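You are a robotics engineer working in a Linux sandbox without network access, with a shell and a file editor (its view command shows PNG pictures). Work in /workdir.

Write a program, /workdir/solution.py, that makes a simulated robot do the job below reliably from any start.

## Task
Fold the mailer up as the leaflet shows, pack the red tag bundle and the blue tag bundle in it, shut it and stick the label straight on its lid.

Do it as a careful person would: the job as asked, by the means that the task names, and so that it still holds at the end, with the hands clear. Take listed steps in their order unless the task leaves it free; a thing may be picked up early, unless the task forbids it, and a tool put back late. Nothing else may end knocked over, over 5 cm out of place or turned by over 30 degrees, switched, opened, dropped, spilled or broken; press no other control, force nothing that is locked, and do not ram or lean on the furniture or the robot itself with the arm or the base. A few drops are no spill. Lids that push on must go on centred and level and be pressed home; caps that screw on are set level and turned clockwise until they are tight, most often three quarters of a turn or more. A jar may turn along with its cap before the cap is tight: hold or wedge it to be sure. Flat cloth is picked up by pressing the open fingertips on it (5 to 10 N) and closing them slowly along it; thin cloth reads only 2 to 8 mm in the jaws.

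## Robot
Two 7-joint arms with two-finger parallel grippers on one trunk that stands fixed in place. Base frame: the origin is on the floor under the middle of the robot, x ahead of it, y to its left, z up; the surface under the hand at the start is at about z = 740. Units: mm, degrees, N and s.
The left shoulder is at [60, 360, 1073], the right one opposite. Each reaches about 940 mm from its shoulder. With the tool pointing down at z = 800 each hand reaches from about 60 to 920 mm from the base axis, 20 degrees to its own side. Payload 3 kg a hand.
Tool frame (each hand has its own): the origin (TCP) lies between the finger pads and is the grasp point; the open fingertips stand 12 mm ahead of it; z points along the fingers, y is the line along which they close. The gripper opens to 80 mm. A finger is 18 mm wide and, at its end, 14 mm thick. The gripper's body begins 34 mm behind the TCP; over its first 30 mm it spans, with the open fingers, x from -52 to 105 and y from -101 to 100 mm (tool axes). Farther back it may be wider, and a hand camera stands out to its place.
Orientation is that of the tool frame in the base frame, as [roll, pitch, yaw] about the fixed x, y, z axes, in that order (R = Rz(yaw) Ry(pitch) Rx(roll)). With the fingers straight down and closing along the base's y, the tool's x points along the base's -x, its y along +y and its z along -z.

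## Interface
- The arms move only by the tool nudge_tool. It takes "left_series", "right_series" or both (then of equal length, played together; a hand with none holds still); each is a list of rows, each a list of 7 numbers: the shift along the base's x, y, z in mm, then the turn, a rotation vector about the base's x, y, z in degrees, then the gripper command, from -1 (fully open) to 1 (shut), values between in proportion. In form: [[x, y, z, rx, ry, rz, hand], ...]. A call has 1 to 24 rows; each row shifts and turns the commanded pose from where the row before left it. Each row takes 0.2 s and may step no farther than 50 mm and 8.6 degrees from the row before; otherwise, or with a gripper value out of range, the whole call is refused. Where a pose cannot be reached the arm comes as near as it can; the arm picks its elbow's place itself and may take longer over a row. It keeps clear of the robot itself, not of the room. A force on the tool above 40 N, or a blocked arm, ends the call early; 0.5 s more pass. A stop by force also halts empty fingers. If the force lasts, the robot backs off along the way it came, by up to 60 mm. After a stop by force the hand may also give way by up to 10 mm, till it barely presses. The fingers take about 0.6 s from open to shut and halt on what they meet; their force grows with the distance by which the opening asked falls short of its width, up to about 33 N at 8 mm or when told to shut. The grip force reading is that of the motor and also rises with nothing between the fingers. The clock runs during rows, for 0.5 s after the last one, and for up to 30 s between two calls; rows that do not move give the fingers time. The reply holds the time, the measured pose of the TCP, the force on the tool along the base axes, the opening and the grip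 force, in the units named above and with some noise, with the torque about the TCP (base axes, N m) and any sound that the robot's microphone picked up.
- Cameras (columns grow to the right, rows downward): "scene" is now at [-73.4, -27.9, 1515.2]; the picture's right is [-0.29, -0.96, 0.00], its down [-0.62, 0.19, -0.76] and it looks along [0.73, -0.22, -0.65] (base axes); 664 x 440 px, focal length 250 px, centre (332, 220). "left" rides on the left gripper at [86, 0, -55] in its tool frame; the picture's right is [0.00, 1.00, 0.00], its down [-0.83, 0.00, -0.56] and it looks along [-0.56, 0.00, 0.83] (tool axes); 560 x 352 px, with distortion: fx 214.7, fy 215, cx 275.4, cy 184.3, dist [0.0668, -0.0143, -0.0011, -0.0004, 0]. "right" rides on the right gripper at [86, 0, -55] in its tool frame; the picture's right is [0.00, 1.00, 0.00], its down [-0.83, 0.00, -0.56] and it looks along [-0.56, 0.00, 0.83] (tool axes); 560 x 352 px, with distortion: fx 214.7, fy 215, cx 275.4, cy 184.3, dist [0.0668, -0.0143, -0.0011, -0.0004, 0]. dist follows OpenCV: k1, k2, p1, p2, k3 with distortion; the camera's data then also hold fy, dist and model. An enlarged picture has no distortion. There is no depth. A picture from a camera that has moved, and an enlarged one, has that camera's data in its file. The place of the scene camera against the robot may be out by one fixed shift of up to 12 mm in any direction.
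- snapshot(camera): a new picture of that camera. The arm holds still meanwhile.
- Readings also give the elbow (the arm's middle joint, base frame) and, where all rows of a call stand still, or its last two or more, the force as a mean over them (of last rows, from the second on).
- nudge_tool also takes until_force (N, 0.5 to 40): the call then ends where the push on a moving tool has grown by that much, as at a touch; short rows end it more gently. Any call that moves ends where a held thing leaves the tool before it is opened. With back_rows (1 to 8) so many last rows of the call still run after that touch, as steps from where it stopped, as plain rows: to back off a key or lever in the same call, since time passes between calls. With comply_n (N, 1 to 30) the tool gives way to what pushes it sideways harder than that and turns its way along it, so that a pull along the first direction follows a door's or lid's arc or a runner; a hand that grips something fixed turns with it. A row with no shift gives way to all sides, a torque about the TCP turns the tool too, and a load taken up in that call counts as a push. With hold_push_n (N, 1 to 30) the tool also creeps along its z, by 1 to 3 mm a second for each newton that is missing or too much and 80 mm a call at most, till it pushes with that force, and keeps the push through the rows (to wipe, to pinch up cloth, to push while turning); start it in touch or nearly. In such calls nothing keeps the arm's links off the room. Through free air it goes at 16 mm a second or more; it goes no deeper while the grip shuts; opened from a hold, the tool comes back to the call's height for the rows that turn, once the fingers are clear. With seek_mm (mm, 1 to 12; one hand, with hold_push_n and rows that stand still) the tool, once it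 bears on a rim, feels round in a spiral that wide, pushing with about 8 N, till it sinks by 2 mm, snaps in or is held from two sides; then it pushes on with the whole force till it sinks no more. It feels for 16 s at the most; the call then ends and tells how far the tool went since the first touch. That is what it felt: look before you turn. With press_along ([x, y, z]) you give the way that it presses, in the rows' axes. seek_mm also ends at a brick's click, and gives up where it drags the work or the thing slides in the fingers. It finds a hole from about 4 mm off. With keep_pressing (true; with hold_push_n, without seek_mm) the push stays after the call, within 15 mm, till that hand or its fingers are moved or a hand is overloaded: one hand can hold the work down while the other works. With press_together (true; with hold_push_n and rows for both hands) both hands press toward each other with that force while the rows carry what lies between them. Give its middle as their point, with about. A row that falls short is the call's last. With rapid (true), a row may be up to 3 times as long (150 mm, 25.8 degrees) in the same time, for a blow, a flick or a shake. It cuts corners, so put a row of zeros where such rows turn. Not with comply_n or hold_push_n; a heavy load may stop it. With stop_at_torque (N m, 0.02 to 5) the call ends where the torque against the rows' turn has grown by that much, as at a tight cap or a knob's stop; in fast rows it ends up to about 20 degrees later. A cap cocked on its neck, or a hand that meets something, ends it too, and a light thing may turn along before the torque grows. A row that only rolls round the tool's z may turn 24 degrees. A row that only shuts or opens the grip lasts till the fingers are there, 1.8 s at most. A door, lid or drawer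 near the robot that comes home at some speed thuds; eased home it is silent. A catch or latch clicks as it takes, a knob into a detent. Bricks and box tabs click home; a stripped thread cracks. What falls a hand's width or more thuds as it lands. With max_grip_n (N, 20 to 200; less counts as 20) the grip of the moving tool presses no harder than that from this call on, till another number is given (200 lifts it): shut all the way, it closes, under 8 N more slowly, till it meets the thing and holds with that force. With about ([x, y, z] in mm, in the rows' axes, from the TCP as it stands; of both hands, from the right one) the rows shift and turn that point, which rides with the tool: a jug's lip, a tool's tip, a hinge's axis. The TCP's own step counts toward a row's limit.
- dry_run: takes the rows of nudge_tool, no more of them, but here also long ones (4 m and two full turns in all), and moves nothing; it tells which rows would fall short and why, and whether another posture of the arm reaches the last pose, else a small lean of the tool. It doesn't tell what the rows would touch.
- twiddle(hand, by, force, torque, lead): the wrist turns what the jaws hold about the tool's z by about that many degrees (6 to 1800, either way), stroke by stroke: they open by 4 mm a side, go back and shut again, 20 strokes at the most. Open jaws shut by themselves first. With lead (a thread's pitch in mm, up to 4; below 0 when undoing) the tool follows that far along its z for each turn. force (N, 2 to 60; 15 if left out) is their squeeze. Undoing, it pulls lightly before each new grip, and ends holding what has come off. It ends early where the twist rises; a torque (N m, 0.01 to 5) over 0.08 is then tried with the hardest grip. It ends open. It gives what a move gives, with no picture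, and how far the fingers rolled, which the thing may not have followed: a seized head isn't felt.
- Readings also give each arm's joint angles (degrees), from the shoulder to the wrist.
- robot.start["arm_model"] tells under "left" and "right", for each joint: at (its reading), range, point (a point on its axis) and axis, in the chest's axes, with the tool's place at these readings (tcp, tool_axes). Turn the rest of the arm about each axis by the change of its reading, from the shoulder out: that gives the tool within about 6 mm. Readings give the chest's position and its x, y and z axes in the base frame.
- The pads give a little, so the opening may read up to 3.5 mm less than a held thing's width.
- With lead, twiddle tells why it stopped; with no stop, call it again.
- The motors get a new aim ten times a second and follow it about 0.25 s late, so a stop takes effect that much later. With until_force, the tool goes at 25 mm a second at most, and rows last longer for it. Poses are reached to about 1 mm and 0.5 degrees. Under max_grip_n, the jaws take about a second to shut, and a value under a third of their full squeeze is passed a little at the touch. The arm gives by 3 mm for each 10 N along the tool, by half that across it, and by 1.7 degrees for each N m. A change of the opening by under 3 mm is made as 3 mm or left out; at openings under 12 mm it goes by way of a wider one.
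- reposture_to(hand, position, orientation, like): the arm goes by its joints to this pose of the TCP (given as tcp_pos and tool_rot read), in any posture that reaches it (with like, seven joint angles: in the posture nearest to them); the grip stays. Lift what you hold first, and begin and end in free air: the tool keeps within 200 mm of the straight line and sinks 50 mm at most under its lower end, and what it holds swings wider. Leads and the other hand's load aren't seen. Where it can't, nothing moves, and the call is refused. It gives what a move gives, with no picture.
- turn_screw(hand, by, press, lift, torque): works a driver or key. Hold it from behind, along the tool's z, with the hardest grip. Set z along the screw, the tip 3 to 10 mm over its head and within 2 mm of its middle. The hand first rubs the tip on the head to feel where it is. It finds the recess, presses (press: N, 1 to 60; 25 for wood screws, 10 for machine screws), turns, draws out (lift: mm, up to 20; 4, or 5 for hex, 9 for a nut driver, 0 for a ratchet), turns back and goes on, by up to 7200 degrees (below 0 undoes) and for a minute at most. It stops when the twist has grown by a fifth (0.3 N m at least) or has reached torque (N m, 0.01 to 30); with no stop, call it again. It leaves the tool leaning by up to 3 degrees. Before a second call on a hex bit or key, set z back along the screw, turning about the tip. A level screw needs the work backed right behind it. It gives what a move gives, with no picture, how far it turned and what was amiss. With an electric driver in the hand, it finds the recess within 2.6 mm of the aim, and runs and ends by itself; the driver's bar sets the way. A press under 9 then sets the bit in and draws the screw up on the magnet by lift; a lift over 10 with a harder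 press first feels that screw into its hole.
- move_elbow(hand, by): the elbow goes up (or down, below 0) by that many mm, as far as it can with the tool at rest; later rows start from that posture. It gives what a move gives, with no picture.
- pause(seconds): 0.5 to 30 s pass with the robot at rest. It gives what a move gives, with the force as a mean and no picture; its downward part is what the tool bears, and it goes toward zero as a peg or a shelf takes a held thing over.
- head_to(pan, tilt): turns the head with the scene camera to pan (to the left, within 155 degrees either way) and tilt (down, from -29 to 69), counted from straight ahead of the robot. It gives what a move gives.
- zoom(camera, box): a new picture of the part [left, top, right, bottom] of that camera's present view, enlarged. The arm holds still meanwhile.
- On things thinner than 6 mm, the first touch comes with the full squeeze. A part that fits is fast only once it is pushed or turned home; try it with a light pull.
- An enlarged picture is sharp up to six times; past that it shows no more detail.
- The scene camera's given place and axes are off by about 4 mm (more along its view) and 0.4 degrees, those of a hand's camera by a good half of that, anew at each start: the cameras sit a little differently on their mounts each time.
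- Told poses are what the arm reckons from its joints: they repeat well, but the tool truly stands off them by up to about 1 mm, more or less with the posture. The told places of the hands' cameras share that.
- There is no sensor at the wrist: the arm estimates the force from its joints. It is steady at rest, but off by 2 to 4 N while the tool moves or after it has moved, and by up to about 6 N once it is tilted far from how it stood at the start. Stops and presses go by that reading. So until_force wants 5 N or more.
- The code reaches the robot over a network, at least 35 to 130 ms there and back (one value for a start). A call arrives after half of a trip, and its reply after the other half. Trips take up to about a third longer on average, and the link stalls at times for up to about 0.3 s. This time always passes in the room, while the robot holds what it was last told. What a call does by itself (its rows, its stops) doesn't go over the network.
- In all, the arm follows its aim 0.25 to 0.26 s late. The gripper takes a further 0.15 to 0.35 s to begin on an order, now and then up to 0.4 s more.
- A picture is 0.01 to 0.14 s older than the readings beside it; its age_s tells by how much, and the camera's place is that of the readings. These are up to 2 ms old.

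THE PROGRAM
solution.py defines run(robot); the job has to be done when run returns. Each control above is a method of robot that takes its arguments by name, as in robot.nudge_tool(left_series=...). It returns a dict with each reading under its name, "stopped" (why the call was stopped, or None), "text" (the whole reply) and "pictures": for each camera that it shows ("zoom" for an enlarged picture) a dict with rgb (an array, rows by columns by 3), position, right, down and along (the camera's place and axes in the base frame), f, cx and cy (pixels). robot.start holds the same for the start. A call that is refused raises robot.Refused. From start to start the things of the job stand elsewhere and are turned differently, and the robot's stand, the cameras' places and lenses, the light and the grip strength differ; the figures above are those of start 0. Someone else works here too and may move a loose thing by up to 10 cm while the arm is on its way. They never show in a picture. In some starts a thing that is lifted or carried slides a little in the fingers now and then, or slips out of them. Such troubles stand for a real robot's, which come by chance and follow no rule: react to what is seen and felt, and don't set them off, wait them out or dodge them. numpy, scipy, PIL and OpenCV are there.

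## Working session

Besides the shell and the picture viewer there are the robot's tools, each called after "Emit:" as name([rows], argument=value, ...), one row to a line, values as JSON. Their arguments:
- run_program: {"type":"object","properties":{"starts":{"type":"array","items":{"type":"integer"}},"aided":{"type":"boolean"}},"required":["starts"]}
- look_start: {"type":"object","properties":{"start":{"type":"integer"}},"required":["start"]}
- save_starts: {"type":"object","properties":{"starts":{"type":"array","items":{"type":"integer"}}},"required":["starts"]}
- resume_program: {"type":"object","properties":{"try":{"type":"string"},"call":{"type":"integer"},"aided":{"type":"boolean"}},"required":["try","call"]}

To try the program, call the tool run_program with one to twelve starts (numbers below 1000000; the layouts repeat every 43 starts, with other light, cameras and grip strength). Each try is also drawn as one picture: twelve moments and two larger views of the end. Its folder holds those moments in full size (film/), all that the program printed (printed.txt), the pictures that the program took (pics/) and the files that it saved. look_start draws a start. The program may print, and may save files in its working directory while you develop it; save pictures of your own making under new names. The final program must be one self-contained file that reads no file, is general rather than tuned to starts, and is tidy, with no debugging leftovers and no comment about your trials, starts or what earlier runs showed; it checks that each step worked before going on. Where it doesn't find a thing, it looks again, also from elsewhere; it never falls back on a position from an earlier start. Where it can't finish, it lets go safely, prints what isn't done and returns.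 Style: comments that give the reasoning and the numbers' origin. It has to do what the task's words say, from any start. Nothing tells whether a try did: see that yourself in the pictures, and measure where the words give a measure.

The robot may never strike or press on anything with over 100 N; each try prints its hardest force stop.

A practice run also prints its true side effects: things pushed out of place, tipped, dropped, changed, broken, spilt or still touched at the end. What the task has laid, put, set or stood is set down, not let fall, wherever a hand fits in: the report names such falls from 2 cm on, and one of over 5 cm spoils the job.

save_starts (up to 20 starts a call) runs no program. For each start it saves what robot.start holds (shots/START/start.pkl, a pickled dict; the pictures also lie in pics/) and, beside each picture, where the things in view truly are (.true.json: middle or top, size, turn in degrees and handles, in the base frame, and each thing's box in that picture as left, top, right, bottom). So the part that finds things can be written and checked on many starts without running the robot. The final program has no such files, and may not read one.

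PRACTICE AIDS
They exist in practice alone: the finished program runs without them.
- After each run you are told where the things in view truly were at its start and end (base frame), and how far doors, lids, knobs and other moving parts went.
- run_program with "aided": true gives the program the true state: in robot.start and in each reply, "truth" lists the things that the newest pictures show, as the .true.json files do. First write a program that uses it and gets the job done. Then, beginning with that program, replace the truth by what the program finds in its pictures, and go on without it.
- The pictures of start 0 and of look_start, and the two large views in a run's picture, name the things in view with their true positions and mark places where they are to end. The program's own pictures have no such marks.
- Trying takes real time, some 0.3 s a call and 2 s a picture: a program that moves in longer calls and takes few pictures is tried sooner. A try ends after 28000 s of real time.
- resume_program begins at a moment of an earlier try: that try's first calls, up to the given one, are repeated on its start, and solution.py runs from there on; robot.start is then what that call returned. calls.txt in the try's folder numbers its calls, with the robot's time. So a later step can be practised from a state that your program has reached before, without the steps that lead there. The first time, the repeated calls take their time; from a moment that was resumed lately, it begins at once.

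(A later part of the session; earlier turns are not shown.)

```bash
cd /workdir; cat dev/lib.py dev/s1.py dev/s2.py
```

```text
import numpy as np, cv2, pickle, math
from PIL import Image
from scipy.spatial.transform import Rotation as Rot
np.set_printoptions(precision=1,suppress=True,linewidth=160)
def rot(axis,deg):
    a=np.asarray(axis,float); return Rot.from_rotvec(a/np.linalg.norm(a)*np.radians(deg)).as_matrix()
X,Y,Z=np.eye(3)
def frame(z,x):
    z=np.asarray(z,float); z=z/np.linalg.norm(z); x=np.asarray(x,float); x=x-z*(x@z); x/=np.linalg.norm(x)
    return np.column_stack([x,np.cross(z,x),z])
DOWN=frame(-Z,-X)
def gcmd(w): return float(np.clip(1-w/40,-1,1))
class Abort(SystemExit): pass
class Bot:
    def __init__(s,robot):
        s.r=robot; s.last=robot.start; s.T={}; s.n=0
        s.cmd={h:s.pose(h) for h in('left','right')}
        s.w={h:(0 if s.last[h+'_gripper_width']<8 else s.last[h+'_gripper_width']) for h in('left','right')}
        s.note(robot.start)
    def note(s,r):
        if 'left_tcp_pos' in r: s.last=r
        for x in r.get('truth',[]): s.T[x['name']]=x
        return r
    def pose(s,h):
        return np.array(s.last[h+'_tcp_pos'],float),Rot.from_euler('xyz',s.last[h+'_tool_rot'],degrees=True).as_matrix()
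    def sync(s,hs=('left','right')):
        for h in hs: s.cmd[h]=s.pose(h)
    def force(s,h): return np.array(s.last[h+'_wrist_force'])
    def rows(s,ways,step=40,turn=8):
        hs=list(ways); cur={h:(*s.cmd[h],s.w[h]) for h in hs}; out={h:[] for h in hs}
        for k in range(max(len(v) for v in ways.values())):
            d={}; n=1
            for h in hs:
                t=ways[h][min(k,len(ways[h])-1)]
                p=cur[h][0] if t[0] is None else np.array(t[0],float); R=cur[h][1] if len(t)<2 or t[1] is None else t[1]; w=cur[h][2] if len(t)<3 or t[2] is None else t[2]
                dp=p-cur[h][0]; dr=np.degrees(Rot.from_matrix(R@cur[h][1].T).as_rotvec())
                n=max(n,math.ceil(np.linalg.norm(dp)/step-1e-6),math.ceil(np.linalg.norm(dr)/turn-1e-6)); d[h]=(dp,dr,w); cur[h]=(p,R,w)
            for h in hs: out[h]+=[[*map(float,d[h][0]/n),*map(float,d[h][1]/n),gcmd(d[h][2])]]*n
        return out,cur
    def move(s,left=None,right=None,step=40,turn=8,quiet=False,**kw):
        ways={h:(v if isinstance(v,list) else [v]) for h,v in(('left',left),('right',right)) if v is not None}
        out,cur=s.rows(ways,step,turn); n=len(next(iter(out.values())))
        for i in range(0,n,24):
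            r=s.note(s.r.nudge_tool(**{h+'_series':v[i:i+24] for h,v in out.items()},**kw))
            odd=[l for l in r['text'].split('\n') if not any(l.startswith(a) for a in('time_s','stops so far','left_','right_','chest','head','left joints','right joints'))]
            if odd and not quiet: print('   !',[o[:110 if 'as was asked' in o else 500] for o in odd])
            bad=r['stopped'] or 'out of reach' in r['text']
            if bad: break
        for h in ways:
            s.w[h]=cur[h][2]; s.cmd[h]=cur[h][:2] if not bad else s.pose(h)
        if r['stopped']: s.cmd={h:s.pose(h) for h in s.cmd}
        if r['stopped'] and 'left the tool' in r['text']: return s.move(**{h:v[-1:]*2 for h,v in ways.items()},step=step,turn=turn,**kw)
        if bad and 'until_force' not in kw and 'stop_at_torque' not in kw: s.state('ABORT'); s.joints(); raise Abort
        return r
    def state(s,tag='',hs='lr'):
        o=[]
        for h in('left','right'):
            p,R=s.pose(h); M=getattr(s,'M',None) or Fr([0,0],0); f=lambda v,n=0:','.join('%.*f'%(n,x) for x in v)
            if h[0] in hs: o.append('%s %s e%s F%s w%.1f g%.0f'%(h[0],f(M.inv(p),1),f(M.R.T@(p-s.cmd[h][0]),1),f(M.R.T@s.force(h),1),s.last[h+'_gripper_width'],s.last[h+'_gripper_force']))
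        print(tag,' | '.join(o))
    def joints(s,tag=''):
        print(tag,*['%s q%s el%s'%(h[0],np.round(s.last[h+'_joint angles']).astype(int).tolist(),np.round(s.last[h+'_elbow']).astype(int).tolist()) for h in('left','right')])
    def pic(s,name,cam='scene',box=None):
        r=s.r.zoom(camera=cam,box=[int(v) for v in box]) if box is not None else s.r.snapshot(camera=cam)
        s.note(r); s.fresh=r.get('truth',[]); p=r['pictures']['zoom' if box is not None else cam]
        if name:
            Image.fromarray(p['rgb']).save('p_'+name+'.png'); pickle.dump(p,open('p_'+name+'.pkl','wb'))
        return p
class Fr:
    def __init__(s,c,yaw): s.c=np.array([c[0],c[1],740.]); s.R=rot(Z,yaw); s.yaw=yaw
    def __call__(s,x,y,z): return s.c+s.R@np.array([x,y,z],float)
    def d(s,x,y,z=0): return s.R@np.array([x,y,z],float)
    def inv(s,p): return s.R.T@(np.asarray(p)-s.c)
def short(n): return ''.join(w[0] for w in n.split()[1:]).upper()
def angles(b,tag='',cam='scene',name=None,box=None):
    b.pic(name,cam,box)
    m=[x for x in b.fresh if x['name']=='mailer']
    print(tag,' '.join('%s=%.*f'%(short(x['name']),abs(x['now'])<10,x['now']) for x in sorted(b.fresh,key=lambda x:x['name']) if abs(x.get('now',0))>.6 and (not getattr(b,'only',0) or short(x['name']) in b.only)),m and '@%.0f,%.0f,%.0f y%.0f t%.0f'%(*m[0]['centre'],m[0]['yaw'],m[0]['tilt']))
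def proj(p,Xw):
    d=np.asarray(Xw,float)-p['position']; z=d@p['along']
    return np.stack([p['cx']+p['f']*(d@p['right'])/z,p['cy']+p['f']*(d@p['down'])/z],-1)
def view(b,name,c,r=220):
    p=b.r.start['pictures']['scene'] if 'scene' in b.r.start.get('pictures',{}) else None
    if p is None:
        if not hasattr(b,'sc'): b.sc=b.pic(None)
        p=b.sc
    u=proj(p,c); k=r*p['f']/np.linalg.norm(c-p['position'])
    angles(b,name,'scene',name,[u[0]-k,u[1]-k*.66,u[0]+k,u[1]+k*.66])
def tool(M,cam,lean=(1,0),deg=0):
    "tool down, camera toward cam (mailer axes), wrist leaning toward lean by deg"
    R=frame(-Z,M.d(*cam))
    return rot(np.cross(Z,M.d(*lean)),deg)@R
TIP=12.4
def cs(a): return np.array([np.cos(np.radians(a)),np.sin(np.radians(a))])
def lin(a,b,step): return np.linspace(a,b,max(1,math.ceil(abs(b-a)/step-1e-6))+1)[1:]
class Flap:
    "crease point c on the table, inward direction u, camera along cam; roll rho>0 leans the wrist inward"
    def __init__(s,c,u,cam): s.c=np.array(c,float); s.u=u; s.cam=cam; s.ax=np.cross(Z,u)
    def R(s,rho,pitch=0): return rot(s.ax,rho)@rot(np.cross(Z,s.cam),pitch)@frame(-Z,s.cam)
    def pose(s,u,h,rho,w,e=0,t=0,pitch=0):
        "the tool point (e along the closing line inward, t toward the tip) lies at (u,h)"
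        Q=rot(s.ax,rho)
        return (s.c+s.u*u+Z*h-Q@(s.u*e-Z*t),s.R(rho,pitch),w)
    def arc(s,r,th,rho,w,e=0,t=0,pitch=0):
        return s.pose(-r*cs(th)[0],1.25+r*cs(th)[1],rho,w,e,t,pitch)
def frame_of(b):
    m=b.T['mailer']; b.M=Fr(m['centre'],m['yaw']); return b.M
def up(t,d): return (t[0]+Z*d,)+tuple(t[1:])
def wrap(a): return (a+180)%360-180
def az(a): return np.array([*cs(a),0])
def hand(cam,lean=0,deg=0):
    "tool down, camera toward azimuth cam, wrist leaning by deg toward azimuth lean"
    return rot(np.cross(Z,az(lean)),deg)@frame(-Z,az(cam))
def reach(h,p,R):
    "distance from the shoulder to the wrist (719 at full stretch)"
    d=np.asarray(p)-207*R[:,2]-np.array([60,360 if h=='left' else -360,1073]); a=d@R[:,2]
    return np.hypot(a,np.sqrt(d@d-a*a)-88)
def posture(b,h,pose,like):
    p,R=pose[:2]
    r=b.note(b.r.reposture_to(hand=h,position=[float(v) for v in p],orientation=[float(v) for v in Rot.from_matrix(R).as_euler('xyz',degrees=True)],like=[float(v) for v in like]))
    b.sync([h])
    if r['stopped']: print('   ! posture',r['stopped']); raise Abort
def mark(b,tag,cam=None,hs='lr',name=None):
    if type(b.r).__name__=='Fake': return b.r.report(tag)
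    if hs: b.state(tag,hs)
    if cam: angles(b,'  ',cam,name)
def wait(b,s): b.note(b.r.pause(seconds=s))
HOME=dict(left=(np.array([470,470,1030.]),hand(180)),right=(np.array([470,-370,1030.]),hand(180)))
QH=dict(left=[-12,-10,0,140,0,50,-12],right=[-12,-10,0,140,0,50,-12])
def home(b,h): posture(b,h,HOME[h],QH[h])
def drag(b,goal,depth=2.5):
    RL,RR=hand(90,90,15),hand(270,270,15)
    for k in range(9):
        angles(b,'drag'); M=frame_of(b)
        turn=wrap(goal.yaw-M.yaw); c0=M(0,40,0); d=goal(0,40,0)-c0
        miss=(goal(44,-111,0)-M(44,-111,0))[0]
        if abs(turn)<7 and abs(miss)<7 and abs(d[1])<15: break
        da=np.clip(turn*1.25+8*np.sign(turn)*(abs(turn)>4),-70,70); n=np.linalg.norm(d); c1=c0+d*(1+min(.1*n+4,12)/n); r=105
        def at(s,z):
            c=c0+(c1-c0)*s; d=r*az(90+da*(s-.5))
            return (c+d+Z*z,RL,0),(c-d+Z*z,RR,0)
        def go(l,**kw): b.move(left=[x[0] for x in l],right=[x[1] for x in l],**kw)
        go([at(0,150)]); go([at(0,23)]*2); b.sync(); go([at(0,16.8-depth)]*2,step=3)
        n=max(np.linalg.norm(c1-c0)+abs(np.radians(da))*r,1)/8
        go([at(s,16.8-depth) for s in lin(0,1,1/n)]); b.state('end')
        go([at(1,25)],step=4); go([at(1,120)])
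        b.move(left=(b.cmd['left'][0]+[0,120,30],),right=(b.cmd['right'][0]+[0,-120,30],))
def edge_of(b):
    return {561:437,395:285,576:437,601:485}[round(b.T['mailer']['centre'][0])]
def park(b,xe):
    for n,y in(('red tag bundle',380),('blue tag bundle',490)):
        t=b.T[n]; p=np.array([*t['centre'][:2],740+17.]); a=180+(t['yaw']+90)%180-90-30
        a=a+30 if a+30>100 else a+210
        R=hand(a); q=np.array([xe+52,y,740+17.5]); R2=hand(90)
        b.move(left=[(p+Z*130,R,70),(p,R,70)]); b.move(left=[(p,R,0)]*5,max_grip_n=20); b.state('grip','l')
        b.move(left=[(p+Z*90,),(q+Z*90,R2),(q+Z*10,)]); b.move(left=[(q,),(q,R2,60),(q,),(q,)],step=5); b.move(left=(q+Z*130,),max_grip_n=200)
def run(robot):
    b=Bot(robot); xe=edge_of(b); park(b,xe); drag(b,Fr([min(xe-35,380)+111,94],-90))
XA=50; XB=-50; WALL=90
def front_pinch(G,th,w=0,h=0,beta=0):
    return Flap(G(XA,54-108*cs(beta)[0],h+108*cs(beta)[1]),G.d(0,1),G.d(1,0)).arc(46 if beta>10 else 47,th,th-90,w)
def places(b,xe):
    b.xe=xe; b.H=Fr([490+(xe-285)*.35,0],-22); b.W=Fr([590,50],-72)
def front_wall(b,M):
    b.M=M; F=Flap(M(XA,54,0),M.d(0,1),M.d(1,0)); L=165; w=46; rho=-27; K=58
    hold=lambda z,y=88:(M(-48,y,z),tool(M,(0,-1),(0,1),35),80)
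    hook=lambda th,out=0:F.arc(L+out,th,rho,w,-w/2,TIP-15)
    posture(b,'left',hold(200,140),[-22,56,50,105,-25,72,30]); posture(b,'right',up(hook(-1,out=25),170),[15,40,40,133,-105,40,52]); mark(b,'above',hs='')
    b.move(right=[hook(-1,out=25)]*2,left=[hold(26)]*2); b.sync()
    b.move(right=[hook(-1)]*2,left=[hold(13)]*2,step=6); mark(b,'held')
    b.move(right=[hook(t) for t in lin(-1,K,3)]); mark(b,'kink','right')
    pin=lambda beta,w=0:front_pinch(M,90+rho,w,beta=beta)
    b.move(right=[pin(K-2,20),pin(K-2),pin(K-2),pin(K-2)]); mark(b,'pinch','right'); wait(b,3)
    b.move(right=[pin(t) for t in lin(K-2,30,5)])
    b.move(left=[hold(40,98),hold(200,140),(HOME['left'][0],)]); mark(b,'let go',hs='')
    G=Fr([max(M.c[0],b.xe+110),M.c[1]],M.yaw); b.M=G
    b.move(right=[front_pinch(G,70,beta=30)]+[front_pinch(G,70,beta=t) for t in lin(30,3,5)]+[front_pinch(G,70,beta=t) for t in lin(3,0,.75)],step=15); mark(b,'down','right','r')
    b.move(right=[front_pinch(G,t) for t in lin(70,126,5)]); mark(b,'126','right','r')
    b.move(right=[front_pinch(G,t) for t in lin(126,80,6)]); mark(b,'80','right','r')
    b.M=H=b.H; b.move(right=[front_pinch(Fr(G.c+(H.c-G.c)*t,G.yaw+(H.yaw-G.yaw)*t),80,h=1) for t in lin(0,1,.08)],step=20); mark(b,'turned','right','r')
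def front_over(b,G,top=170):
    b.M=G
    def tip(t,x=-20,w=30,r=42):
        return Flap(G(x,-54,0),G.d(0,1),G.d(1,0)).pose(-r*cs(t)[0]-1.25*cs(t)[1],1.25+r*cs(t)[1]-1.25*cs(t)[0],0,w,-w/2,TIP)
    b.move(right=[front_pinch(G,75)]+[front_pinch(G,75,30)]*3+[tip(62,XA),tip(62)]); mark(b,'tip','right')
    b.move(right=[tip(t) for t in [*lin(62,125,6),*lin(125,152,3)]]); mark(b,'top','right')
    for t in lin(152,top,6): b.move(right=[tip(t-3),tip(t),tip(t)]); mark(b,'top%d'%t,'right','r',name='top%d'%t)
    wait(b,4); mark(b,'waited','right','r')
    b.move(right=[tip(t) for t in lin(top,72,7)]+[front_pinch(G,86,30)]); mark(b,'sprung','right')
    b.move(right=[front_pinch(G,86)]*4); mark(b,'pinch','right')
def tuck_pinch(G,th,w=0,h=0,back=0,lag=0,s=1,pitch=25):
    F=Flap(G(s*XB,54,h),G.d(0,-1),G.d(-s,0))
    e=162*np.array([-cs(th)[0],cs(th)[1]])+(40+back)*np.array([-cs(th-lag)[0],cs(th-lag)[1]])
    return F.pose(e[0],e[1]+1.25,th-lag-90,w,pitch=pitch)
def back_wall(b,t0=24,top=149):
    b.M=G=b.H; W=b.W
    tp=lambda *a,**k:tuck_pinch(*a,pitch=6,**k)
    posture(b,'left',up(tp(G,t0,80,back=60,lag=-15),120),[10,40,0,110,60,90,-60]); mark(b,'ready','left',name='c0')
    b.move(left=[tp(G,t0,80,back=60,lag=-10),tp(G,t0,80,lag=-10)]); b.move(left=[tp(G,t0,0,lag=-10)]*4); mark(b,'pinch')
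    if b.last['left_gripper_width']<2: raise Abort
    front_over(b,G)
    b.move(left=[tp(G,t,h=-1,lag=np.interp(t,[t0,36],[-10,0])) for t in lin(t0,55,4)]); mark(b,'55','left')
    way=[(Fr(G.c+(W.c-G.c)*t*t,G.yaw+(W.yaw-G.yaw)*t),55+35*t) for t in lin(0,1,.07)]; b.M=W
    b.move(left=[tp(F,t) for F,t in way],right=[front_pinch(F,86,h=1) for F,t in way],step=20); mark(b,'carried','right'); wait(b,2)
    b.move(left=[tp(W,83,h=-1),tp(W,76,h=-2,lag=-7)]); mark(b,'eased','right')
    p,R,_=front_pinch(W,86)
    b.move(right=[(p,R,0)]+[(p,R,40)]*3+[(p-R[:,2]*45,)]); mark(b,'free','right')
    flap=lambda z:(W(180,0,z),tool(W,(1,0),(1,0),0),56)
    b.move(right=[flap(100),flap(24)]); b.sync(['right']); b.move(right=[flap(12)]*2,step=4); mark(b,'flap','right')
    at=lambda t:tp(W,t,h=0,lag=np.interp(t,[76,90,100,top],[-7,0,0,14]))
    b.move(left=[at(t) for t in lin(76,top,5)]); mark(b,'over','right'); wait(b,4)
    b.move(left=[at(t) for t in lin(top,WALL,5)]); mark(b,'back','right')
    b.move(left=[tp(W,WALL,30)]*3+[holder(W,1,30)]); mark(b,'loose','right')
    b.move(left=[holder(W,1)]*4+[holder(W,1,h=-1)]); mark(b,'held','right')
    b.move(right=[flap(30),flap(150)]); mark(b,'flap off','right',hs='')
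def holder(G,s,w=0,h=0): return tuck_pinch(G,90.5,w,h,lag=-3.5,s=s)
def ear(G,s,back,wall,th,r,h,w,e=0,t=0,yaw=None,pitch=0,cam=1):
    "the tool point (e along the closing line toward the ear's outer side, t toward the tip) lies r from the hinge and h up it"
    k=1 if back else -1
    v=G.d(0,k*cs(wall)[0],cs(wall)[1]); n=G.d(0,-k*cs(wall)[1],cs(wall)[0]); x=G.d(s,0)
    along=lambda a:x*cs(a)[0]+n*cs(a)[1]
    yaw=th if yaw is None else yaw
    R=frame(-v*cs(pitch)[0]-along(yaw)*cs(pitch)[1],cam*along(yaw))
    c=G(85*s,54*k,1.25)+v*h+along(th)*r
    return c-along(yaw-90)*e-R[:,2]*t,R,w
def back_ear(W,s,th):
    f=lambda a,v:np.interp(th,a,v); w=f([0,20,60,90,130],[80,62,72,72,28])
    return ear(W,s,True,88,th,f([0,90,130],[42,43,42]),f([0,20,45],[24,32,36]),w,e=w/2-f([90,130],[1.25,7]),t=8,yaw=np.clip(th,0,90),pitch=f([0,20,45,60,90,130],[34,37,27,20,19,22]))
def ears(b,s,F=87):
    W=b.M=b.W; h='right' if s>0 else 'left'; go=lambda l,**k:b.move(**{h:l},**k)
    push=lambda th:back_ear(W,s,th)
    p,R,w=push(-18); out=(p+W.d(60*s,0,45),R,w)
    posture(b,h,up(out,120),[10,45,20,110,-30,70,-40]); go([out,push(-18)]); b.sync([h]); mark(b,'behind',h)
    go([push(t) for t in lin(-18,128,6)]); mark(b,'back ear',h); wait(b,4)
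    go([push(t) for t in lin(128,70,10)]+[(push(70)[0]+W.d(10*s,-30,90),)]); mark(b,'out',h,h[0])
    pin=lambda th,w=0,hh=38:ear(W,s,False,F+3,th,35,hh,w,cam=-1)
    go([pin(0,76,120),pin(0,76)]); go([pin(0)]*4); mark(b,'pinch',h,h[0])
    go([pin(t) for t in lin(0,132,7)]); mark(b,'front ear',h); wait(b,4)
    go([pin(t) for t in lin(132,86,7)]+[pin(86,30)]*3+[pin(86,30,110)]); mark(b,'ears',h)
```

```bash
cd /workdir; cat dev/s3.py dev/s4.py dev/s5.py dev/r.py dev/mk.sh
```

```text
def side(b,s):
    W=b.M=b.W; h,o=('right','left')[::s]; go=lambda l,**k:b.move(**{h:l},**k); hold=lambda l,**k:b.move(**{o:l},**k)
    F=Flap(W(88.3*s,0,0),W.d(-s,0),W.d(0,-1))
    D=24; A=6.5
    hook=lambda x,z,w=76:F.pose(88.3-x,z,-35,w,-w/2,TIP-D)
    posture(b,h,up(hook(234,30),170),[5,40,10,110,-10,50,-10]); mark(b,'over',hs='')
    def tilt(a):
        p,R,w=holder(W,s,h=-.5); Q=rot(W.d(0,-s),a); c=W(-211*s,0,0); return c+Q@(p-c),Q@R,w
    def edge():
        if b.T: print("    edge",W.inv(b.T["mailer %s inner wall"%h]["handles"][0]))
    b.move(**{h:[hook(234,30)],o:[tilt(A)]}); mark(b,'lifted',h); edge()
    go([hook(205,30)]*2,step=8); mark(b,'hooked',h,h[0],name='hook'); edge()
    def lift(t):
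        w=np.interp(t,[25,50],[76,24]); return F.arc(120,t,-35,w,-w/2,TIP-D,pitch=np.interp(t,[30,70],[0,10]))
    b.move(**{o:[tilt(a) for a in lin(A,0,1.5)]+[holder(W,s,h=-1)],h:[lift(t) for t in np.linspace(16,24,6)]}); mark(b,'lowered',h)
    go([lift(t) for t in lin(24,82,4)]); mark(b,'raised',h); wait(b,3)
    go([lift(t) for t in lin(82,42,8)]); p,R,_=lift(38); go([(p,R,50),(p-R[:,2]*40,),]); mark(b,'sprung',h,h[0])
def roll(b,s):
    W=b.M=b.W; h,o=('right','left')[::s]; go=lambda l,**k:b.move(**{h:l},**k); w=50
    F=Flap(W(88.3*s,-8,0),W.d(-s,0),W.d(0,-1)); back=w/2+14
    def push(t,out=0):
        return F.pose(-104*cs(t)[0]-1.25*cs(t)[1]-np.interp(t,[35,75],[14,0])-out,1.25+104*cs(t)[1],-30,w,back,TIP,pitch=8)
    def over(a):
        d=np.interp(a,[0,90],[47,58]); return F.pose(d*cs(a)[1]-1.25*cs(a)[0],58.25+d*cs(a)[0]+1.25*cs(a)[1],np.interp(a,[0,80],[-30,0]),w,back,TIP,pitch=np.interp(a,[40,90],[8,4]))
    go([up(push(38,35),70),push(38,35)]); b.sync([h]); mark(b,'behind',h,h[0])
    go([push(t) for t in lin(34,90,5)]); mark(b,'upright',h,name='r0')
    go([over(a) for a in lin(0,45,7)]); mark(b,'45',h,name='r1')
    go([over(a) for a in lin(45,90,7)]); mark(b,'90',h,name='r2')
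    dn=lambda z,w=w,x=-5:F.pose(x,z,0,w,-w/2,TIP,pitch=4)
    go([dn(42),dn(42,w,-3),dn(24,w,-3)],step=4); mark(b,'down',h,name='r3')
    go([dn(20,38,-2)]*2+[dn(18,26,-2)]*2); mark(b,'26',h,h[0],name='r4')
    if b.last[h+'_gripper_width']>30: raise Abort
    dn=lambda z,rho,w=15:F.pose(-1.25,z,rho,w,-w/2,TIP-41)
    go([dn(59,0)]*4); go([dn(55,0)]*2+[dn(55,6.5)]*2,turn=1); mark(b,'rolled',h,h[0])
    go([dn(z,5) for z in(53,51,49,47,47,47)]); mark(b,'pressed',h,h[0])
    go([dn(60,3)]*2+[dn(61,3,24)]*3+[wall_grip(W,s,24)]); mark(b,'off',h,h[0],name='r6')
def wall_grip(G,s,w=0,z=44,y=-8):
    return G(85*s,y,z),frame(-Z,G.d(0,-1)),w
def between(A,B,t): return Fr(A.c+(B.c-A.c)*t,A.yaw+(B.yaw-A.yaw)*t)
def let_go_tuck(b,G,s):
    o=('right','left')[::s][1]; p,R,_=holder(G,s)
    b.move(**{o:[(p,R,40)]*3+[(p-R[:,2]*50,),(p-R[:,2]*50+G.d(-150*s,0,20),)]})
def take_tuck(b,G,s):
    o=('right','left')[::s][1]; p,R,_=holder(G,s,h=1)
    posture(b,o,(p-R[:,2]*50+G.d(-60*s,0,10),R),[21,15,2,124,38,26,-82])
    b.move(**{o:[(p-R[:,2]*50,R,60),(p,R,60)]}); b.move(**{o:[(p,R,0)]*4+[holder(G,s,h=-1)]}); mark(b,'tuck',o,o[0])
def switch(b):
    W=b.W; W2=Fr([W.c[0],-W.c[1]],-180-W.yaw)
    b.move(right=[wall_grip(W,1)]*4); let_go_tuck(b,W,1); mark(b,'wall','right')
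    b.M=b.W=W2; b.move(right=[wall_grip(between(W,W2,t),1) for t in lin(0,1,.1)]); mark(b,'moved','right','r')
    b.move(right=[wall_grip(W2,1,30)]*3+[wall_grip(W2,1,30,90),(W2(150,-60,200),)])
    take_tuck(b,W2,-1)
def pack(b,G):
    b.M=G; R2=frame(-Z,G.d(0,-1)); OFF=30; ZG=19
    for n,x in(('red tag bundle',30),('blue tag bundle',-30)):
        if b.T: t=b.T[n]
        else: t=dict(centre=[b.xe+52,380 if x>0 else 490],yaw=90)
        a=90+wrap(2*(t['yaw']-90))/2; R=hand(a); p=np.array([*t['centre'][:2],740+ZG])+az(a)*OFF
        b.move(left=[(p+Z*130,R,70),(p,R,70)]); b.move(left=[(p,R,0)]*5,max_grip_n=20); mark(b,'grip',hs='l')
        q=lambda z,y=0:G(x,3-OFF+y,z)
        b.move(left=[(p+Z*110,),(G(-150,-110,120),R2),(q(100,-60),),(q(82,-40),),(q(82),),(q(40),)]); b.move(left=[(q(27.5),)]*2+[(q(27.5),R2,45)]*3,step=5); mark(b,'put',hs='l')
        b.move(left=[(q(80),),(q(100,-60),),(G(-150,-110,130),)],max_grip_n=200); mark(b,'packed','left',name='pack')
def wing_pose(G,s,th,w,r=47,p=20,yaw=0,dx=0,dy=0):
    "front finger's tip rolls on the wing's outer face"
    c,n=np.array([cs(th)[0],-cs(th)[1]]),np.array([cs(th)[1],cs(th)[0]])
    e,r=(w/2+14,r) if th<=90 else (w/2,r-14)
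    x,y=np.array([77+dx,50+dy])+r*c+1.25*n+[9*cs(p)[1],0]
    R=frame(G.d(-s*cs(p)[0],0,-cs(p)[1]),Z)
    return G(s*x,y+e,120)-R[:,2]*TIP,R,w
def wing(b,G,s,p=25):
    b.M=G; h='right' if s>0 else 'left'; go=lambda l,**k:b.move(**{h:l},**k)
    at=lambda th,w=50,**k:wing_pose(G,s,th,w,p=p,**k)
    q,R,w=at(-15,20,r=45); out=(q+G.d(45*s,0,0),R,w)
    posture(b,h,up(out,30),[5,45,-10,100,80,70,-20]); go([out,at(-15,20,r=45)]); b.sync([h]); mark(b,'behind',h,name='w0')
    go([at(t,np.interp(t,[0,70],[20,48]),r=np.interp(t,[0,90],[43,47])) for t in lin(-15,90,8)]); mark(b,'90',h,name='w1')
    go([at(t,np.interp(t,[90,125,156],[48,34,16])) for t in lin(90,156,8)]); mark(b,'156',h,name='w2'); wait(b,2)
    go([at(t,np.interp(t,[90,125,156],[48,34,16])) for t in lin(156,91,10)]+[(at(91,48)[0]+G.d(60*s,0,0),)]); mark(b,'wing',h,name='w3')
def anchor(G,s,z,lean=42,w=76):
    R=tool(G,(s,0),(s,0),lean)
    return G(89.6*s,0,z)-R[:,2]*TIP,R,w
def lid_points(phi,th):
    "tuck crease, and the directions of lid and tuck, as (y,z)"
    dL=np.array([-cs(phi)[0],cs(phi)[1]]); d=np.array([-cs(phi-th)[0],cs(phi-th)[1]])
    return np.array([54,58.25])+104.6*dL,dL,d
def outer(d): return np.array([d[1],-d[0]])
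def lid_pinch(G,s,phi,th,w=0,b=40,x=-20,pitch=10):
    C,dL,d=lid_points(phi,th); P=C+b*d
    return Flap(G(x*s,0,0),G.d(0,-1),G.d(-s,0)).pose(-P[0],P[1],90-phi+th,w,pitch=pitch)
def vee(G,s,phi,th,a,b,x=0,pitch=12,w=None,rho=None):
    "rear finger's tip on the lid a from the tuck's crease, front finger's tip on the tuck b from it"
    C,dL,d=lid_points(phi,th); A=C-a*dL+1.25*outer(dL); B=C+b*d+1.25*outer(d); v=A-B
    w=np.hypot(*v) if w is None else w; rho=np.degrees(np.arctan2(v[1],v[0])) if rho is None else rho
    return Flap(G(x*s,0,0),G.d(0,-1),G.d(-s,0)).pose(-A[0],A[1],rho,w,-w/2,TIP+9*np.tan(np.radians(pitch)),pitch=pitch)
def prefold(b,G,s,top=107,back=50):
    b.M=G; h,o=('right','left')[::s]; go=lambda l,**k:b.move(**{o:l},**k); hold=lambda l,**k:b.move(**{h:l},**k)
    posture(b,h,(anchor(G,s,130)[0]+G.d(40*s,0),anchor(G,s,0)[1]),[-5,46,29,105,35,40,-119]); hold([anchor(G,s,68)]*2); b.sync([h]); hold([anchor(G,s,48)]*2,step=3); mark(b,'anchor',h)
    at=lambda t,w=0,**k:lid_pinch(G,s,90+back*t/top,t,w,**k)
    posture(b,o,at(0,b=110),[21,15,2,124,38,26,-82]); go([at(0,60,b=90),at(0,60)]); go([at(0)]*4); mark(b,'pinch',h)
    for t0,t1 in((0,50),(50,90),(90,top)): go([at(t) for t in lin(t0,t1,7)]); mark(b,'fold',h,name='f%d'%t1)
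    wait(b,2)
    go([lid_pinch(G,s,np.interp(t,[62,top],[90,90+back]),t) for t in lin(top,62,7)]); mark(b,'back',h)
    go([lid_pinch(G,s,90,62,30)]*3+[lid_pinch(G,s,96,62,50,b=85)]); mark(b,'free',h,name='f0')
def close(b,G,s,T=110,A=40,B=32):
    b.M=G; h,o=('right','left')[::s]; go=lambda l,**k:b.move(**{o:l},**k); hold=lambda l,**k:b.move(**{h:l},**k)
    pull=lambda t:vee(G,s,t,60,9,B,w=80,rho=-15)
    posture(b,o,up(pull(114),70),[18,32,0,92,16,60,-65]); go([pull(114)]); mark(b,'behind',h,o[0])
    go([pull(t) for t in lin(114,43,5)]); mark(b,'43',h,o[0],name='c0')
    go([vee(G,s,42,45,A,B,w=80),vee(G,s,42,45,A,B)]); mark(b,'vee',h,name='c1')
    for t0,t1 in((45,75),(75,95),(95,T)): go([vee(G,s,np.interp(t,[45,T],[42,35]),t,A,B) for t in lin(t0,t1,6)]); mark(b,'tuck',h,name='v%d'%t1)
    go([vee(G,s,t,T,A,B) for t in lin(35,24,2)]); mark(b,'in',h,name='c2')
    p,R,w=vee(G,s,24,T,A,B); rho=22
    go([vee(G,s,24,T,A,B,w=w+14,rho=r) for r in(15,5,-5,-15,-25)]); mark(b,'let',h,name='c3')
    top=lambda t:vee(G,s,t,T,A,B,w=np.interp(t,[8,24],[20,w+14]),rho=np.interp(t,[4,24],[0,-25]))
    go([top(t) for t in lin(24,8,3)]); mark(b,'8',h,o[0])
    go([top(t) for t in lin(8,-4,2)]); mark(b,'shut',h,o[0],name='c4')
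    go([up(top(0),15),up(top(0),100)]); mark(b,'off',h,o[0],name='c5'); hold([anchor(G,s,70),anchor(G,s,160)]); wait(b,20); mark(b,'20s',h,o[0],name='c6')
def label_pinch(L,y,z,rho,w=0,x=0):
    "the fingertips at (y,z) of the frame L, pointing toward +y and down"
    return Flap(L(x,0,0),L.d(0,-1),L.d(1,0)).pose(-y,z,rho,w,0,TIP)
def take_label(b,L,rho=58):
    b.M=L; go=lambda l,**k:b.move(right=l,**k)
    p,R,_=label_pinch(L,-30.5,75,rho)
    posture(b,'right',(p-R[:,2]*60+Z*30,R),[-5,40,-10,110,110,40,-170]); b.joints()
    go([(p-R[:,2]*40,R,30)]*2); b.sync(['right']); go([(p,R,30)]*2,step=15); mark(b,'at','right','r',name='l0')
    go([(p,R,0)]*5); mark(b,'pinch','right','r',name='l1'); print(b.T['label'])
    for a in(15,30,45):
        go([label_pinch(L,42.5-73*cs(a)[0],75+73*cs(a)[1],rho)]*2,step=5); mark(b,'peel','right','r',name='l%d'%a); print(b.T['label'])
    go([label_pinch(L,-20,190,rho)]*2,step=10); mark(b,'up','right','r',name='l9'); print(b.T['label'])
def lab(b,G):
    t=b.T['label']; print('    label',G.inv(t['centre']),'yaw',wrap(t['yaw']-G.yaw),'tilt',t['tilt'],np.array(t['foot_top_z'])-740)
def put_label(b,G,rho=58,X=20.5):
    b.M=G; go=lambda l,**k:b.move(right=l,**k); hold=lambda l,**k:b.move(left=l,**k)
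    def press(x,z,w=46,lean=35):
        R=tool(G,(-1,0),(-1,0),lean); return G(x,0,z)-R[:,2]*TIP+R[:,0]*-9*(lean>0),R,w
    at=lambda a,dz=0,w=0:label_pinch(G,42.5-73*cs(a)[0],59.5+73*cs(a)[1]+dz,rho,w,X)
    go([at(37,70),at(37,15)])
    posture(b,'left',press(-70,130),[-5,46,29,105,35,40,-119]); hold([press(-70,68)]*2); b.sync(['left']); hold([press(-70,54)]*2,step=3); mark(b,'hold','right')
    go([at(a) for a in lin(40,11,3)]); mark(b,'lay','right','r'); lab(b,G)
    p,R,_=at(11); c=R[:,1]*np.sign(R[2,1])
    go([(p+c*t/2,R,t) for t in(0,4,8,12,16,16,16)])
    for d in(3,6,9,12,18,30): go([(p+c*8+G.d(0,-d,0),R,16)]*2,step=2); mark(b,'slide','right',name='n%d'%d); lab(b,G)
    go([(p+G.d(0,-40,60),),(p+G.d(150,-40,100),)]); mark(b,'off','right','r',name='n99'); lab(b,G)
    hold([press(-70,72)])
    for x,w in((5,46),(35,46),(35,0),(5,0)):
        hold([press(x,70,w,0)]*3); b.sync(['left']); hold([press(x,56,w,0)]*3,step=3); mark(b,'press',hs='l'); hold([press(x,70,w,0)])
    hold([press(-60,180,80,0)]); mark(b,'done','left',name='o'); lab(b,G)
def run(robot):
    b=Bot(robot); places(b,437); b.only=['-']; put_label(b,Fr([589,-55],-111))
#!/bin/bash
cd /workdir; cat "$@" > solution.py; python3 -m py_compile solution.py
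```

```bash
cd /workdir; cat dev/fake.py dev/sim.py dev/kin.py dev/load.py dev/util.py dev/lay2.py dev/mont.py dev/top.py; cat dev/card.py | head -50
```

```text
"""Kinematic stand-in for the robot and clearance models, for offline design."""
import sys; sys.path.insert(0,'/workdir/dev')
from util import start
import numpy as np, math
from scipy.spatial.transform import Rotation as Rot
exec(open('/workdir/dev/kin.py').read())
ST=start(9); ARM={h:Arm(ST['arm_model'][h]) for h in('left','right')}
def spheres(h,q,w):
    p,R,P,A=ARM[h].fk(q); x,y,z=R.T; out=[]
    def seg(a,b,r,name):
        n=max(2,int(np.linalg.norm(b-a)/22)+1)
        out.extend((*(a+(b-a)*t),r,name) for t in np.linspace(0,1,n))
    seg(P[1]-[0,0,333],P[1],75,0); seg(P[1],P[2],68,1); seg(P[3]-A[3]*55,P[3]+A[3]*55,60,2); seg(P[4]-A[4]*384*np.sign(A[4]@(P[4]-P[3])),P[4],62,3)
    seg(P[4]-A[5]*50,P[4]+A[5]*50,52,4); seg(p-z*245,p-z*135,52,5)
    seg(p-z*68-y*72,p-z*68+y*72,38,6); seg(p-z*66-x*25,p-z*66+x*88,27,7)
    for s in(1,-1): seg(p+z*3+s*y*(w/2+7),p-z*30+s*y*(w/2+12),11,8)
    return np.array(out)
PART='base upper elbow fore wrist flange hand cam finger'.split()
def gap(ql,wl,qr,wr):
    a,b=spheres('left',ql,wl),spheres('right',qr,wr)
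    d=np.linalg.norm(a[:,None,:3]-b[None,:,:3],axis=2)-a[:,3,None]-b[None,:,3]; i,j=np.unravel_index(d.argmin(),d.shape)
    return d.min(),PART[int(a[i,4])]+'/'+PART[int(b[j,4])]
def margin(h,q):
    lim=ARM[h].lim; m=np.minimum(q-lim[:,0],lim[:,1]-q); m=np.r_[m,abs(q[5])+5]; return m.min(),m.argmin()+1
import os; VERB=os.environ.get('V')
class Refused(Exception): pass
class Fake:
    Refused=Refused
    def __init__(s,q=None):
        s.q={h:np.array(q[h] if q else ST[h+'_joint angles'],float) for h in ARM}; s.w={h:80. for h in ARM}; s.reset()
        s.start=dict(s.reply(),arm_model=ST['arm_model'],pictures={})
    def reset(s): s.log=dict(gap=(999,''),left=(999,0),right=(999,0),err=0,low=999,wall=999)
    def watch(s):
        L=s.log; L['gap']=min(L['gap'],gap(s.q['left'],s.w['left'],s.q['right'],s.w['right']))
        for h in ARM:
            L[h]=min(L[h],margin(h,s.q[h])); c=spheres(h,s.q[h],s.w[h]); L['wall']=min(L['wall'],(c[:,1]-c[:,3]).min()+570); c=c[(c[:,4]>0)&(c[:,4]<6)]; L['low']=min(L['low'],(c[:,2]-c[:,3]).min()-740)
    def report(s,tag):
        L=s.log; print('%-10s gap %4.0f %-13s L %3.0f@%d R %3.0f@%d low %3.0f wall %3.0f e%.0f'%(tag,*L['gap'],*L['left'],*L['right'],L['low'],L['wall'],L['err']),*[str(s.q[h].round().astype(int).tolist()).replace(' ','') for h in ARM if VERB]) if VERB or L['gap'][0]<60 or min(L['left'][0],L['right'][0])<20 or L['wall']<20 or L['err']>1 or L['low']<15 else 0; s.reset()
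    def reply(s):
        r=dict(stopped=None,text='time_s',truth=[])
        for h in ARM:
            p,R,P,_=ARM[h].fk(s.q[h]); r.update({h+'_tcp_pos':p,h+'_tool_rot':Rot.from_matrix(R).as_euler('xyz',degrees=True),h+'_wrist_force':np.zeros(3),h+'_torque':np.zeros(3),h+'_gripper_width':max(s.w[h],2.8),h+'_gripper_force':0,h+'_joint angles':s.q[h].copy(),h+'_elbow':P[3]})
        return r
    def nudge_tool(s,left_series=None,right_series=None,**kw):
        rows={h:v for h,v in(('left',left_series),('right',right_series)) if v}; cur={h:ARM[h].fk(s.q[h])[:2] for h in rows}
        for k in range(len(next(iter(rows.values())))):
            for h,v in rows.items():
                r=np.array(v[k]); cur[h]=(cur[h][0]+r[:3],Rot.from_rotvec(np.radians(r[3:6])).as_matrix()@cur[h][1]); s.w[h]=40*(1-r[6])
                if abs(r[:6]).max()>0: s.q[h],e=ARM[h].ik(s.q[h],*cur[h]); s.log['err']=max(s.log['err'],e)
            s.watch()
        return s.reply()
    def reposture_to(s,hand,position,orientation,like=None):
        q0=s.q[hand]; like=np.array(like if like is not None else q0,float)
        q,e=ARM[hand].ik(like,np.array(position),Rot.from_euler('xyz',orientation,degrees=True).as_matrix(),pull=like,n=150); s.log['err']=max(s.log['err'],e)
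        for t in np.linspace(0,1,8): s.q[hand]=q0+(q-q0)*t; s.watch()
        return s.reply()
    def pause(s,**k): return s.reply()
    def head_to(s,**k): return s.reply()
import sys
for f in('lib','fake','card','s2','s3','s4','s5'):
    try: exec(open(f'/workdir/dev/{f}.py').read())
    except FileNotFoundError: pass
for xe in map(int,sys.argv[1].split(',')):
    print('== xe',xe); b=Bot(Fake()); b.move(left=(np.array([500,330,900]),hand(90,90,15)),right=(np.array([500,-130,900]),hand(270,270,15))); b.r.reset()
    places(b,xe); M=Fr([min(xe-35,380)+111,94],-90); exec(sys.argv[2])
class Arm:
    def __init__(s,m):
        s.at=np.array(m['at']); s.lim=np.array(m['range']); s.pt=np.array(m['point'])+[0,0,1073]; s.ax=np.array(m['axis']); s.ax/=np.linalg.norm(s.ax,axis=1)[:,None]
        s.tcp=np.array(m['tcp'])+[0,0,1073]; s.R0=np.array(m['tool_axes']).T
    def fk(s,q):
        R=np.eye(3); t=np.zeros(3); P=[]; A=[]
        for p,a,d in zip(s.pt,s.ax,np.radians(q-s.at)):
            P.append(R@p+t); A.append(R@a)
            K=np.array([[0,-a[2],a[1]],[a[2],0,-a[0]],[-a[1],a[0],0]]); Q=np.eye(3)+np.sin(d)*K+(1-np.cos(d))*K@K
            t=t+R@(p-Q@p); R=R@Q
        return R@s.tcp+t,R@s.R0,np.array(P),np.array(A)
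    def ik(s,q,p,R,pull=None,n=60):
        q=np.array(q,float)
        for _ in range(n):
            p0,R0,P,A=s.fk(q); e=np.r_[(p-p0)/300,Rot.from_matrix(R@R0.T).as_rotvec()]
            J=np.vstack([np.cross(A,p0-P).T/300,A.T]); Ji=J.T@np.linalg.inv(J@J.T+1e-4*np.eye(6))
            dq=Ji@e
            if pull is not None: dq+=(np.eye(7)-Ji@J)@np.radians(pull-q)*.3
            dq*=min(1,.2/max(abs(dq).max(),1e-9)); q=np.clip(q+np.degrees(dq),*s.lim.T)
            if abs(dq).max()<2e-4: break
        return q,np.linalg.norm(e)*300
    def follow(s,q,poses,step=30,turn=6):
        p0,R0,_,_=s.fk(q); out=[]
        for p,R,*_ in poses:
            v=Rot.from_matrix(R@R0.T).as_rotvec(); n=max(1,math.ceil(np.linalg.norm(p-p0)/step),math.ceil(np.degrees(np.linalg.norm(v))/turn))
            for k in range(1,n+1): q,e=s.ik(q,p0+(p-p0)*k/n,Rot.from_rotvec(v*k/n).as_matrix()@R0)
            p0,R0=p,R; out.append((q,e))
        return out
import sys,time; sys.path.insert(0,'/workdir/dev')
from util import *
import glob
for _f in sorted(glob.glob('/workdir/src/[a-y]_*.py')): exec(compile(open(_f).read(),_f,'exec'))
np.set_printoptions(precision=2,suppress=True,linewidth=170)
def draw(view,shape,frame,folds={},col=(255,0,255),im=None,k=1):
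    im=cv2.resize(view.data['rgb'],None,fx=k,fy=k,interpolation=cv2.INTER_CUBIC) if im is None else im
    for u in view.project(shape.place(shape.border,frame,folds)):
        if abs(u).max()<3000: cv2.circle(im,tuple(np.round((u+.5)*k-.5).astype(int).tolist()),0,col,-1)
    return im
def sheet(ims,cols,name='/workdir/t.png'):
    h=max(i.shape[0] for i in ims); w=max(i.shape[1] for i in ims); W=np.zeros((h*((len(ims)+cols-1)//cols),w*cols,3),np.uint8)
    for k,i in enumerate(ims): W[h*(k//cols):h*(k//cols)+i.shape[0],w*(k%cols):w*(k%cols)+i.shape[1]]=i
    Image.fromarray(W).save(name)
import json,pickle,numpy as np,cv2
from PIL import Image
def truth(s):
    T={}
    for c in ['scene','right','left']:
        d=json.load(open(f'/workdir/shots/{s}/pics/000_{c}.true.json'))
        for k,v in d.items():
            if isinstance(v,list):
                for x in v: T[x['name']]=x
    return T
def start(s): return pickle.load(open(f'/workdir/shots/{s}/start.pkl','rb'))
def loadpic(path):
    d=json.load(open(path.replace('.png','.json')))
    for k in('position','right','down','along','dist'):
        if k in d: d[k]=np.array(d[k],float)
    d['rgb']=np.array(Image.open(path).convert('RGB')); return d
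def project(p,X):
    d=np.asarray(X,float)-p['position']
    z=d@p['along']; zz=np.where(z>1,z,np.nan); x=d@p['right']/zz; y=d@p['down']/zz
    if p.get('dist') is not None:
        k1,k2,p1,p2,k3=p['dist']; r2=x*x+y*y; r2=np.where(r2<3.2,r2,np.nan); g=1+k1*r2+k2*r2*r2+k3*r2**3
        x,y=x*g+2*p1*x*y+p2*(r2+2*x*x),y*g+p1*(r2+2*y*y)+2*p2*x*y
    return np.stack([p['cx']+p['f']*x,p['cy']+p.get('fy',p['f'])*y],-1)
def plane(p,o,u,v,w,h):
    J,I=np.meshgrid(np.arange(w),np.arange(h))
    X=np.array(o,float)+J[...,None]*np.array(u,float)+I[...,None]*np.array(v,float)
    uv=np.nan_to_num(project(p,X),nan=-10).astype(np.float32)
    return cv2.remap(p['rgb'],uv[...,0],uv[...,1],cv2.INTER_LINEAR)
import sys; sys.path.insert(0,'/workdir/dev')
from util import *
for s in range(43):
    T=truth(s); f=lambda n:('%d,%d,%d'%(*T[n]['centre'][:2],T[n]['yaw'])) if n in T else '-'
    hp=T.get('head plate') or T.get('plate rest'); p=start(s)['pictures']['scene']
    print(s,'M',f('mailer'),'r',f('red tag bundle'),'b',f('blue tag bundle'),'L',f('label'),'P',hp and '%d,%d'%tuple(hp['centre'][:2]),'Lf',f('mailer leaflet'),'f%d'%p['f'])
import sys,glob,os
from PIL import Image,ImageDraw
# mont.py run cols scale names...
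run=sorted(glob.glob(f'/workdir/runs/{sys.argv[1]}*'))[-1]; cols=int(sys.argv[2]); sc=float(sys.argv[3])
names=sys.argv[4:]
fs=[]
for n in names: fs+=sorted(glob.glob(f'{run}/p_{n}.png'))
ims=[Image.open(f) for f in fs]
w=int(max(i.width for i in ims)*sc); h=int(max(i.height for i in ims)*sc)
W=Image.new('RGB',(w*cols,h*((len(ims)+cols-1)//cols)))
for k,(i,f) in enumerate(zip(ims,fs)):
    i=i.resize((int(i.width*sc),int(i.height*sc)),Image.LANCZOS); ImageDraw.Draw(i).text((4,2),os.path.basename(f)[2:-4],fill=(255,255,0)); W.paste(i,(w*(k%cols),h*(k//cols)))
W.save('/workdir/t.png')
import sys; sys.path.insert(0,'/workdir/dev')
from util import *
ims=[]
for s in map(int,sys.argv[1].split(',')):
    p=start(s)['pictures']['scene']; im=plane(p,(1100,700,740),(0,-3,0),(-3,0,0),480,290); cv2.putText(im,str(s),(4,16),0,.6,(255,255,0),2); ims.append(im)
Image.fromarray(np.vstack([np.hstack(ims[i:i+3]) for i in range(0,len(ims),3)])).save('/workdir/t.png')
"""Card model (mailer axes, table at z=0) and its clearance from a hand."""
def RT(axis,p,deg):
    T=np.eye(4); T[:3,:3]=rot(axis,deg); T[:3,3]=np.array(p)-T[:3,:3]@np.array(p,float); return T
def rect(x0,x1,y0,y1): return [(x0,y0),(x1,y0),(x1,y1),(x0,y1)]
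EAR=[(85,57.5),(131.5,57.5),(135.5,61),(135.5,94),(111,108),(85,109.5)]
WING=[(77,114),(88,116),(100,125),(110,138),(125.5,158),(125.5,192),(78,209)]
_c={}
def fill(poly,step=3):
    k=tuple(map(tuple,poly))
    if k not in _c:
        P=np.array(poly,np.float32); lo,hi=P.min(0),P.max(0)
        g=[(x,y) for x in np.arange(lo[0],hi[0],step) for y in np.arange(lo[1],hi[1],step) if cv2.pointPolygonTest(P,(float(x),float(y)),False)>0]
        for a,b in zip(P,np.roll(P,1,0)): g+=[tuple(a+(b-a)*t) for t in np.linspace(0,1,int(np.linalg.norm(b-a)/1.5)+2)]
        _c[k]=np.c_[g,np.full(len(g),1.25),np.ones(len(g))]
    return _c[k]
def card(T0=np.eye(4),**a):
    g=lambda k:a.get(k,0); h=1.25; out={}
    def add(n,poly,T): out[n]=(fill(poly)@T.T)[:,:3]
    add('base',rect(-88,88,-54,54),T0)
    F=T0@RT(-X,(0,-54,h),g('F')); B=T0@RT(X,(0,54,h),g('B')); L=B@RT(X,(0,111,h),g('L')); K=L@RT(X,(0,215.6,h),g('T'))
    add('F',rect(-85,85,-111,-54),F); add('B',rect(-85,85,54,111),B); add('L',rect(-77.5,77.5,111,215.6),L)
    add('T',[(-72.5,215.6),(72.5,215.6),(72.5,252),(58,267),(-58,267),(-72.5,252)],K)
    for s,n in((1,'r'),(-1,'l')):
        m=lambda P,sy=1:[(s*x,sy*y) for x,y in P]; H=lambda x,k:RT(-s*Y,(s*x,0,h),g(k+n))
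        add('fe'+n,m(EAR,-1),F@H(85,'fe')); add('be'+n,m(EAR),B@H(85,'be')); add('w'+n,m(WING),L@H(77,'w'))
        O=T0@H(88.3,'o'); P=O@H(145.3,'t'); I=P@H(152,'i')
        add('o'+n,m(rect(88.3,145.3,-55.7,55.7)),O); add('t'+n,m(rect(145.3,152,-52,52)),P); add('i'+n,m(rect(152,209,-52,52)),I)
    return out
def boxd(Q,lo,hi):
    d=np.maximum(np.array(lo)-Q,Q-np.array(hi)); return np.linalg.norm(np.maximum(d,0),axis=1)+np.minimum(d.max(1),0)
BOX=dict(body=((-31,-102,-110),(31,102,-34)),box=((-52,-25,-88),(-30,25,-45)),cam=((31,-18,-85),(110,18,-50)),wrist=((-50,-50,-260),(50,50,-110)))
def clear(pose,C,M=None,lim=8):
    "the parts of the hand within lim of a panel or of the table"
    p,R,w=pose[:3]
    if M is not None: p,R=M.inv(p),M.R.T@R
    out=[]
    for n,P in C.items():
        Q=(P-p)@R
        for k,(lo,hi) in BOX.items(): out.append((boxd(Q,lo,hi).min()-1.25,k+'/'+n))
        for s in(1,-1):
            U=Q.copy(); U[:,1]=s*U[:,1]-w/2; th=14+12*(12.4-np.clip(U[:,2],-34,12.4))/46.4
            d=np.c_[abs(U[:,0])-9,np.maximum(-U[:,1],U[:,1]-th),np.maximum(U[:,2]-12.4,-34-U[:,2])]
            out.append(((np.linalg.norm(np.maximum(d,0),axis=1)+np.minimum(d.max(1),0)).min()-1.25,'f%+d/'%s+n))
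    for k,(lo,hi) in dict(BOX,f=((-9,-w/2-14,-34),(9,w/2+14,12.4))).items():
        out.append((p[2]+np.minimum(R[2]*lo,R[2]*hi).sum(),k+'/table'))
    return ' '.join('%s=%.0f'%(n,d) for d,n in sorted(out) if d<lim)
```

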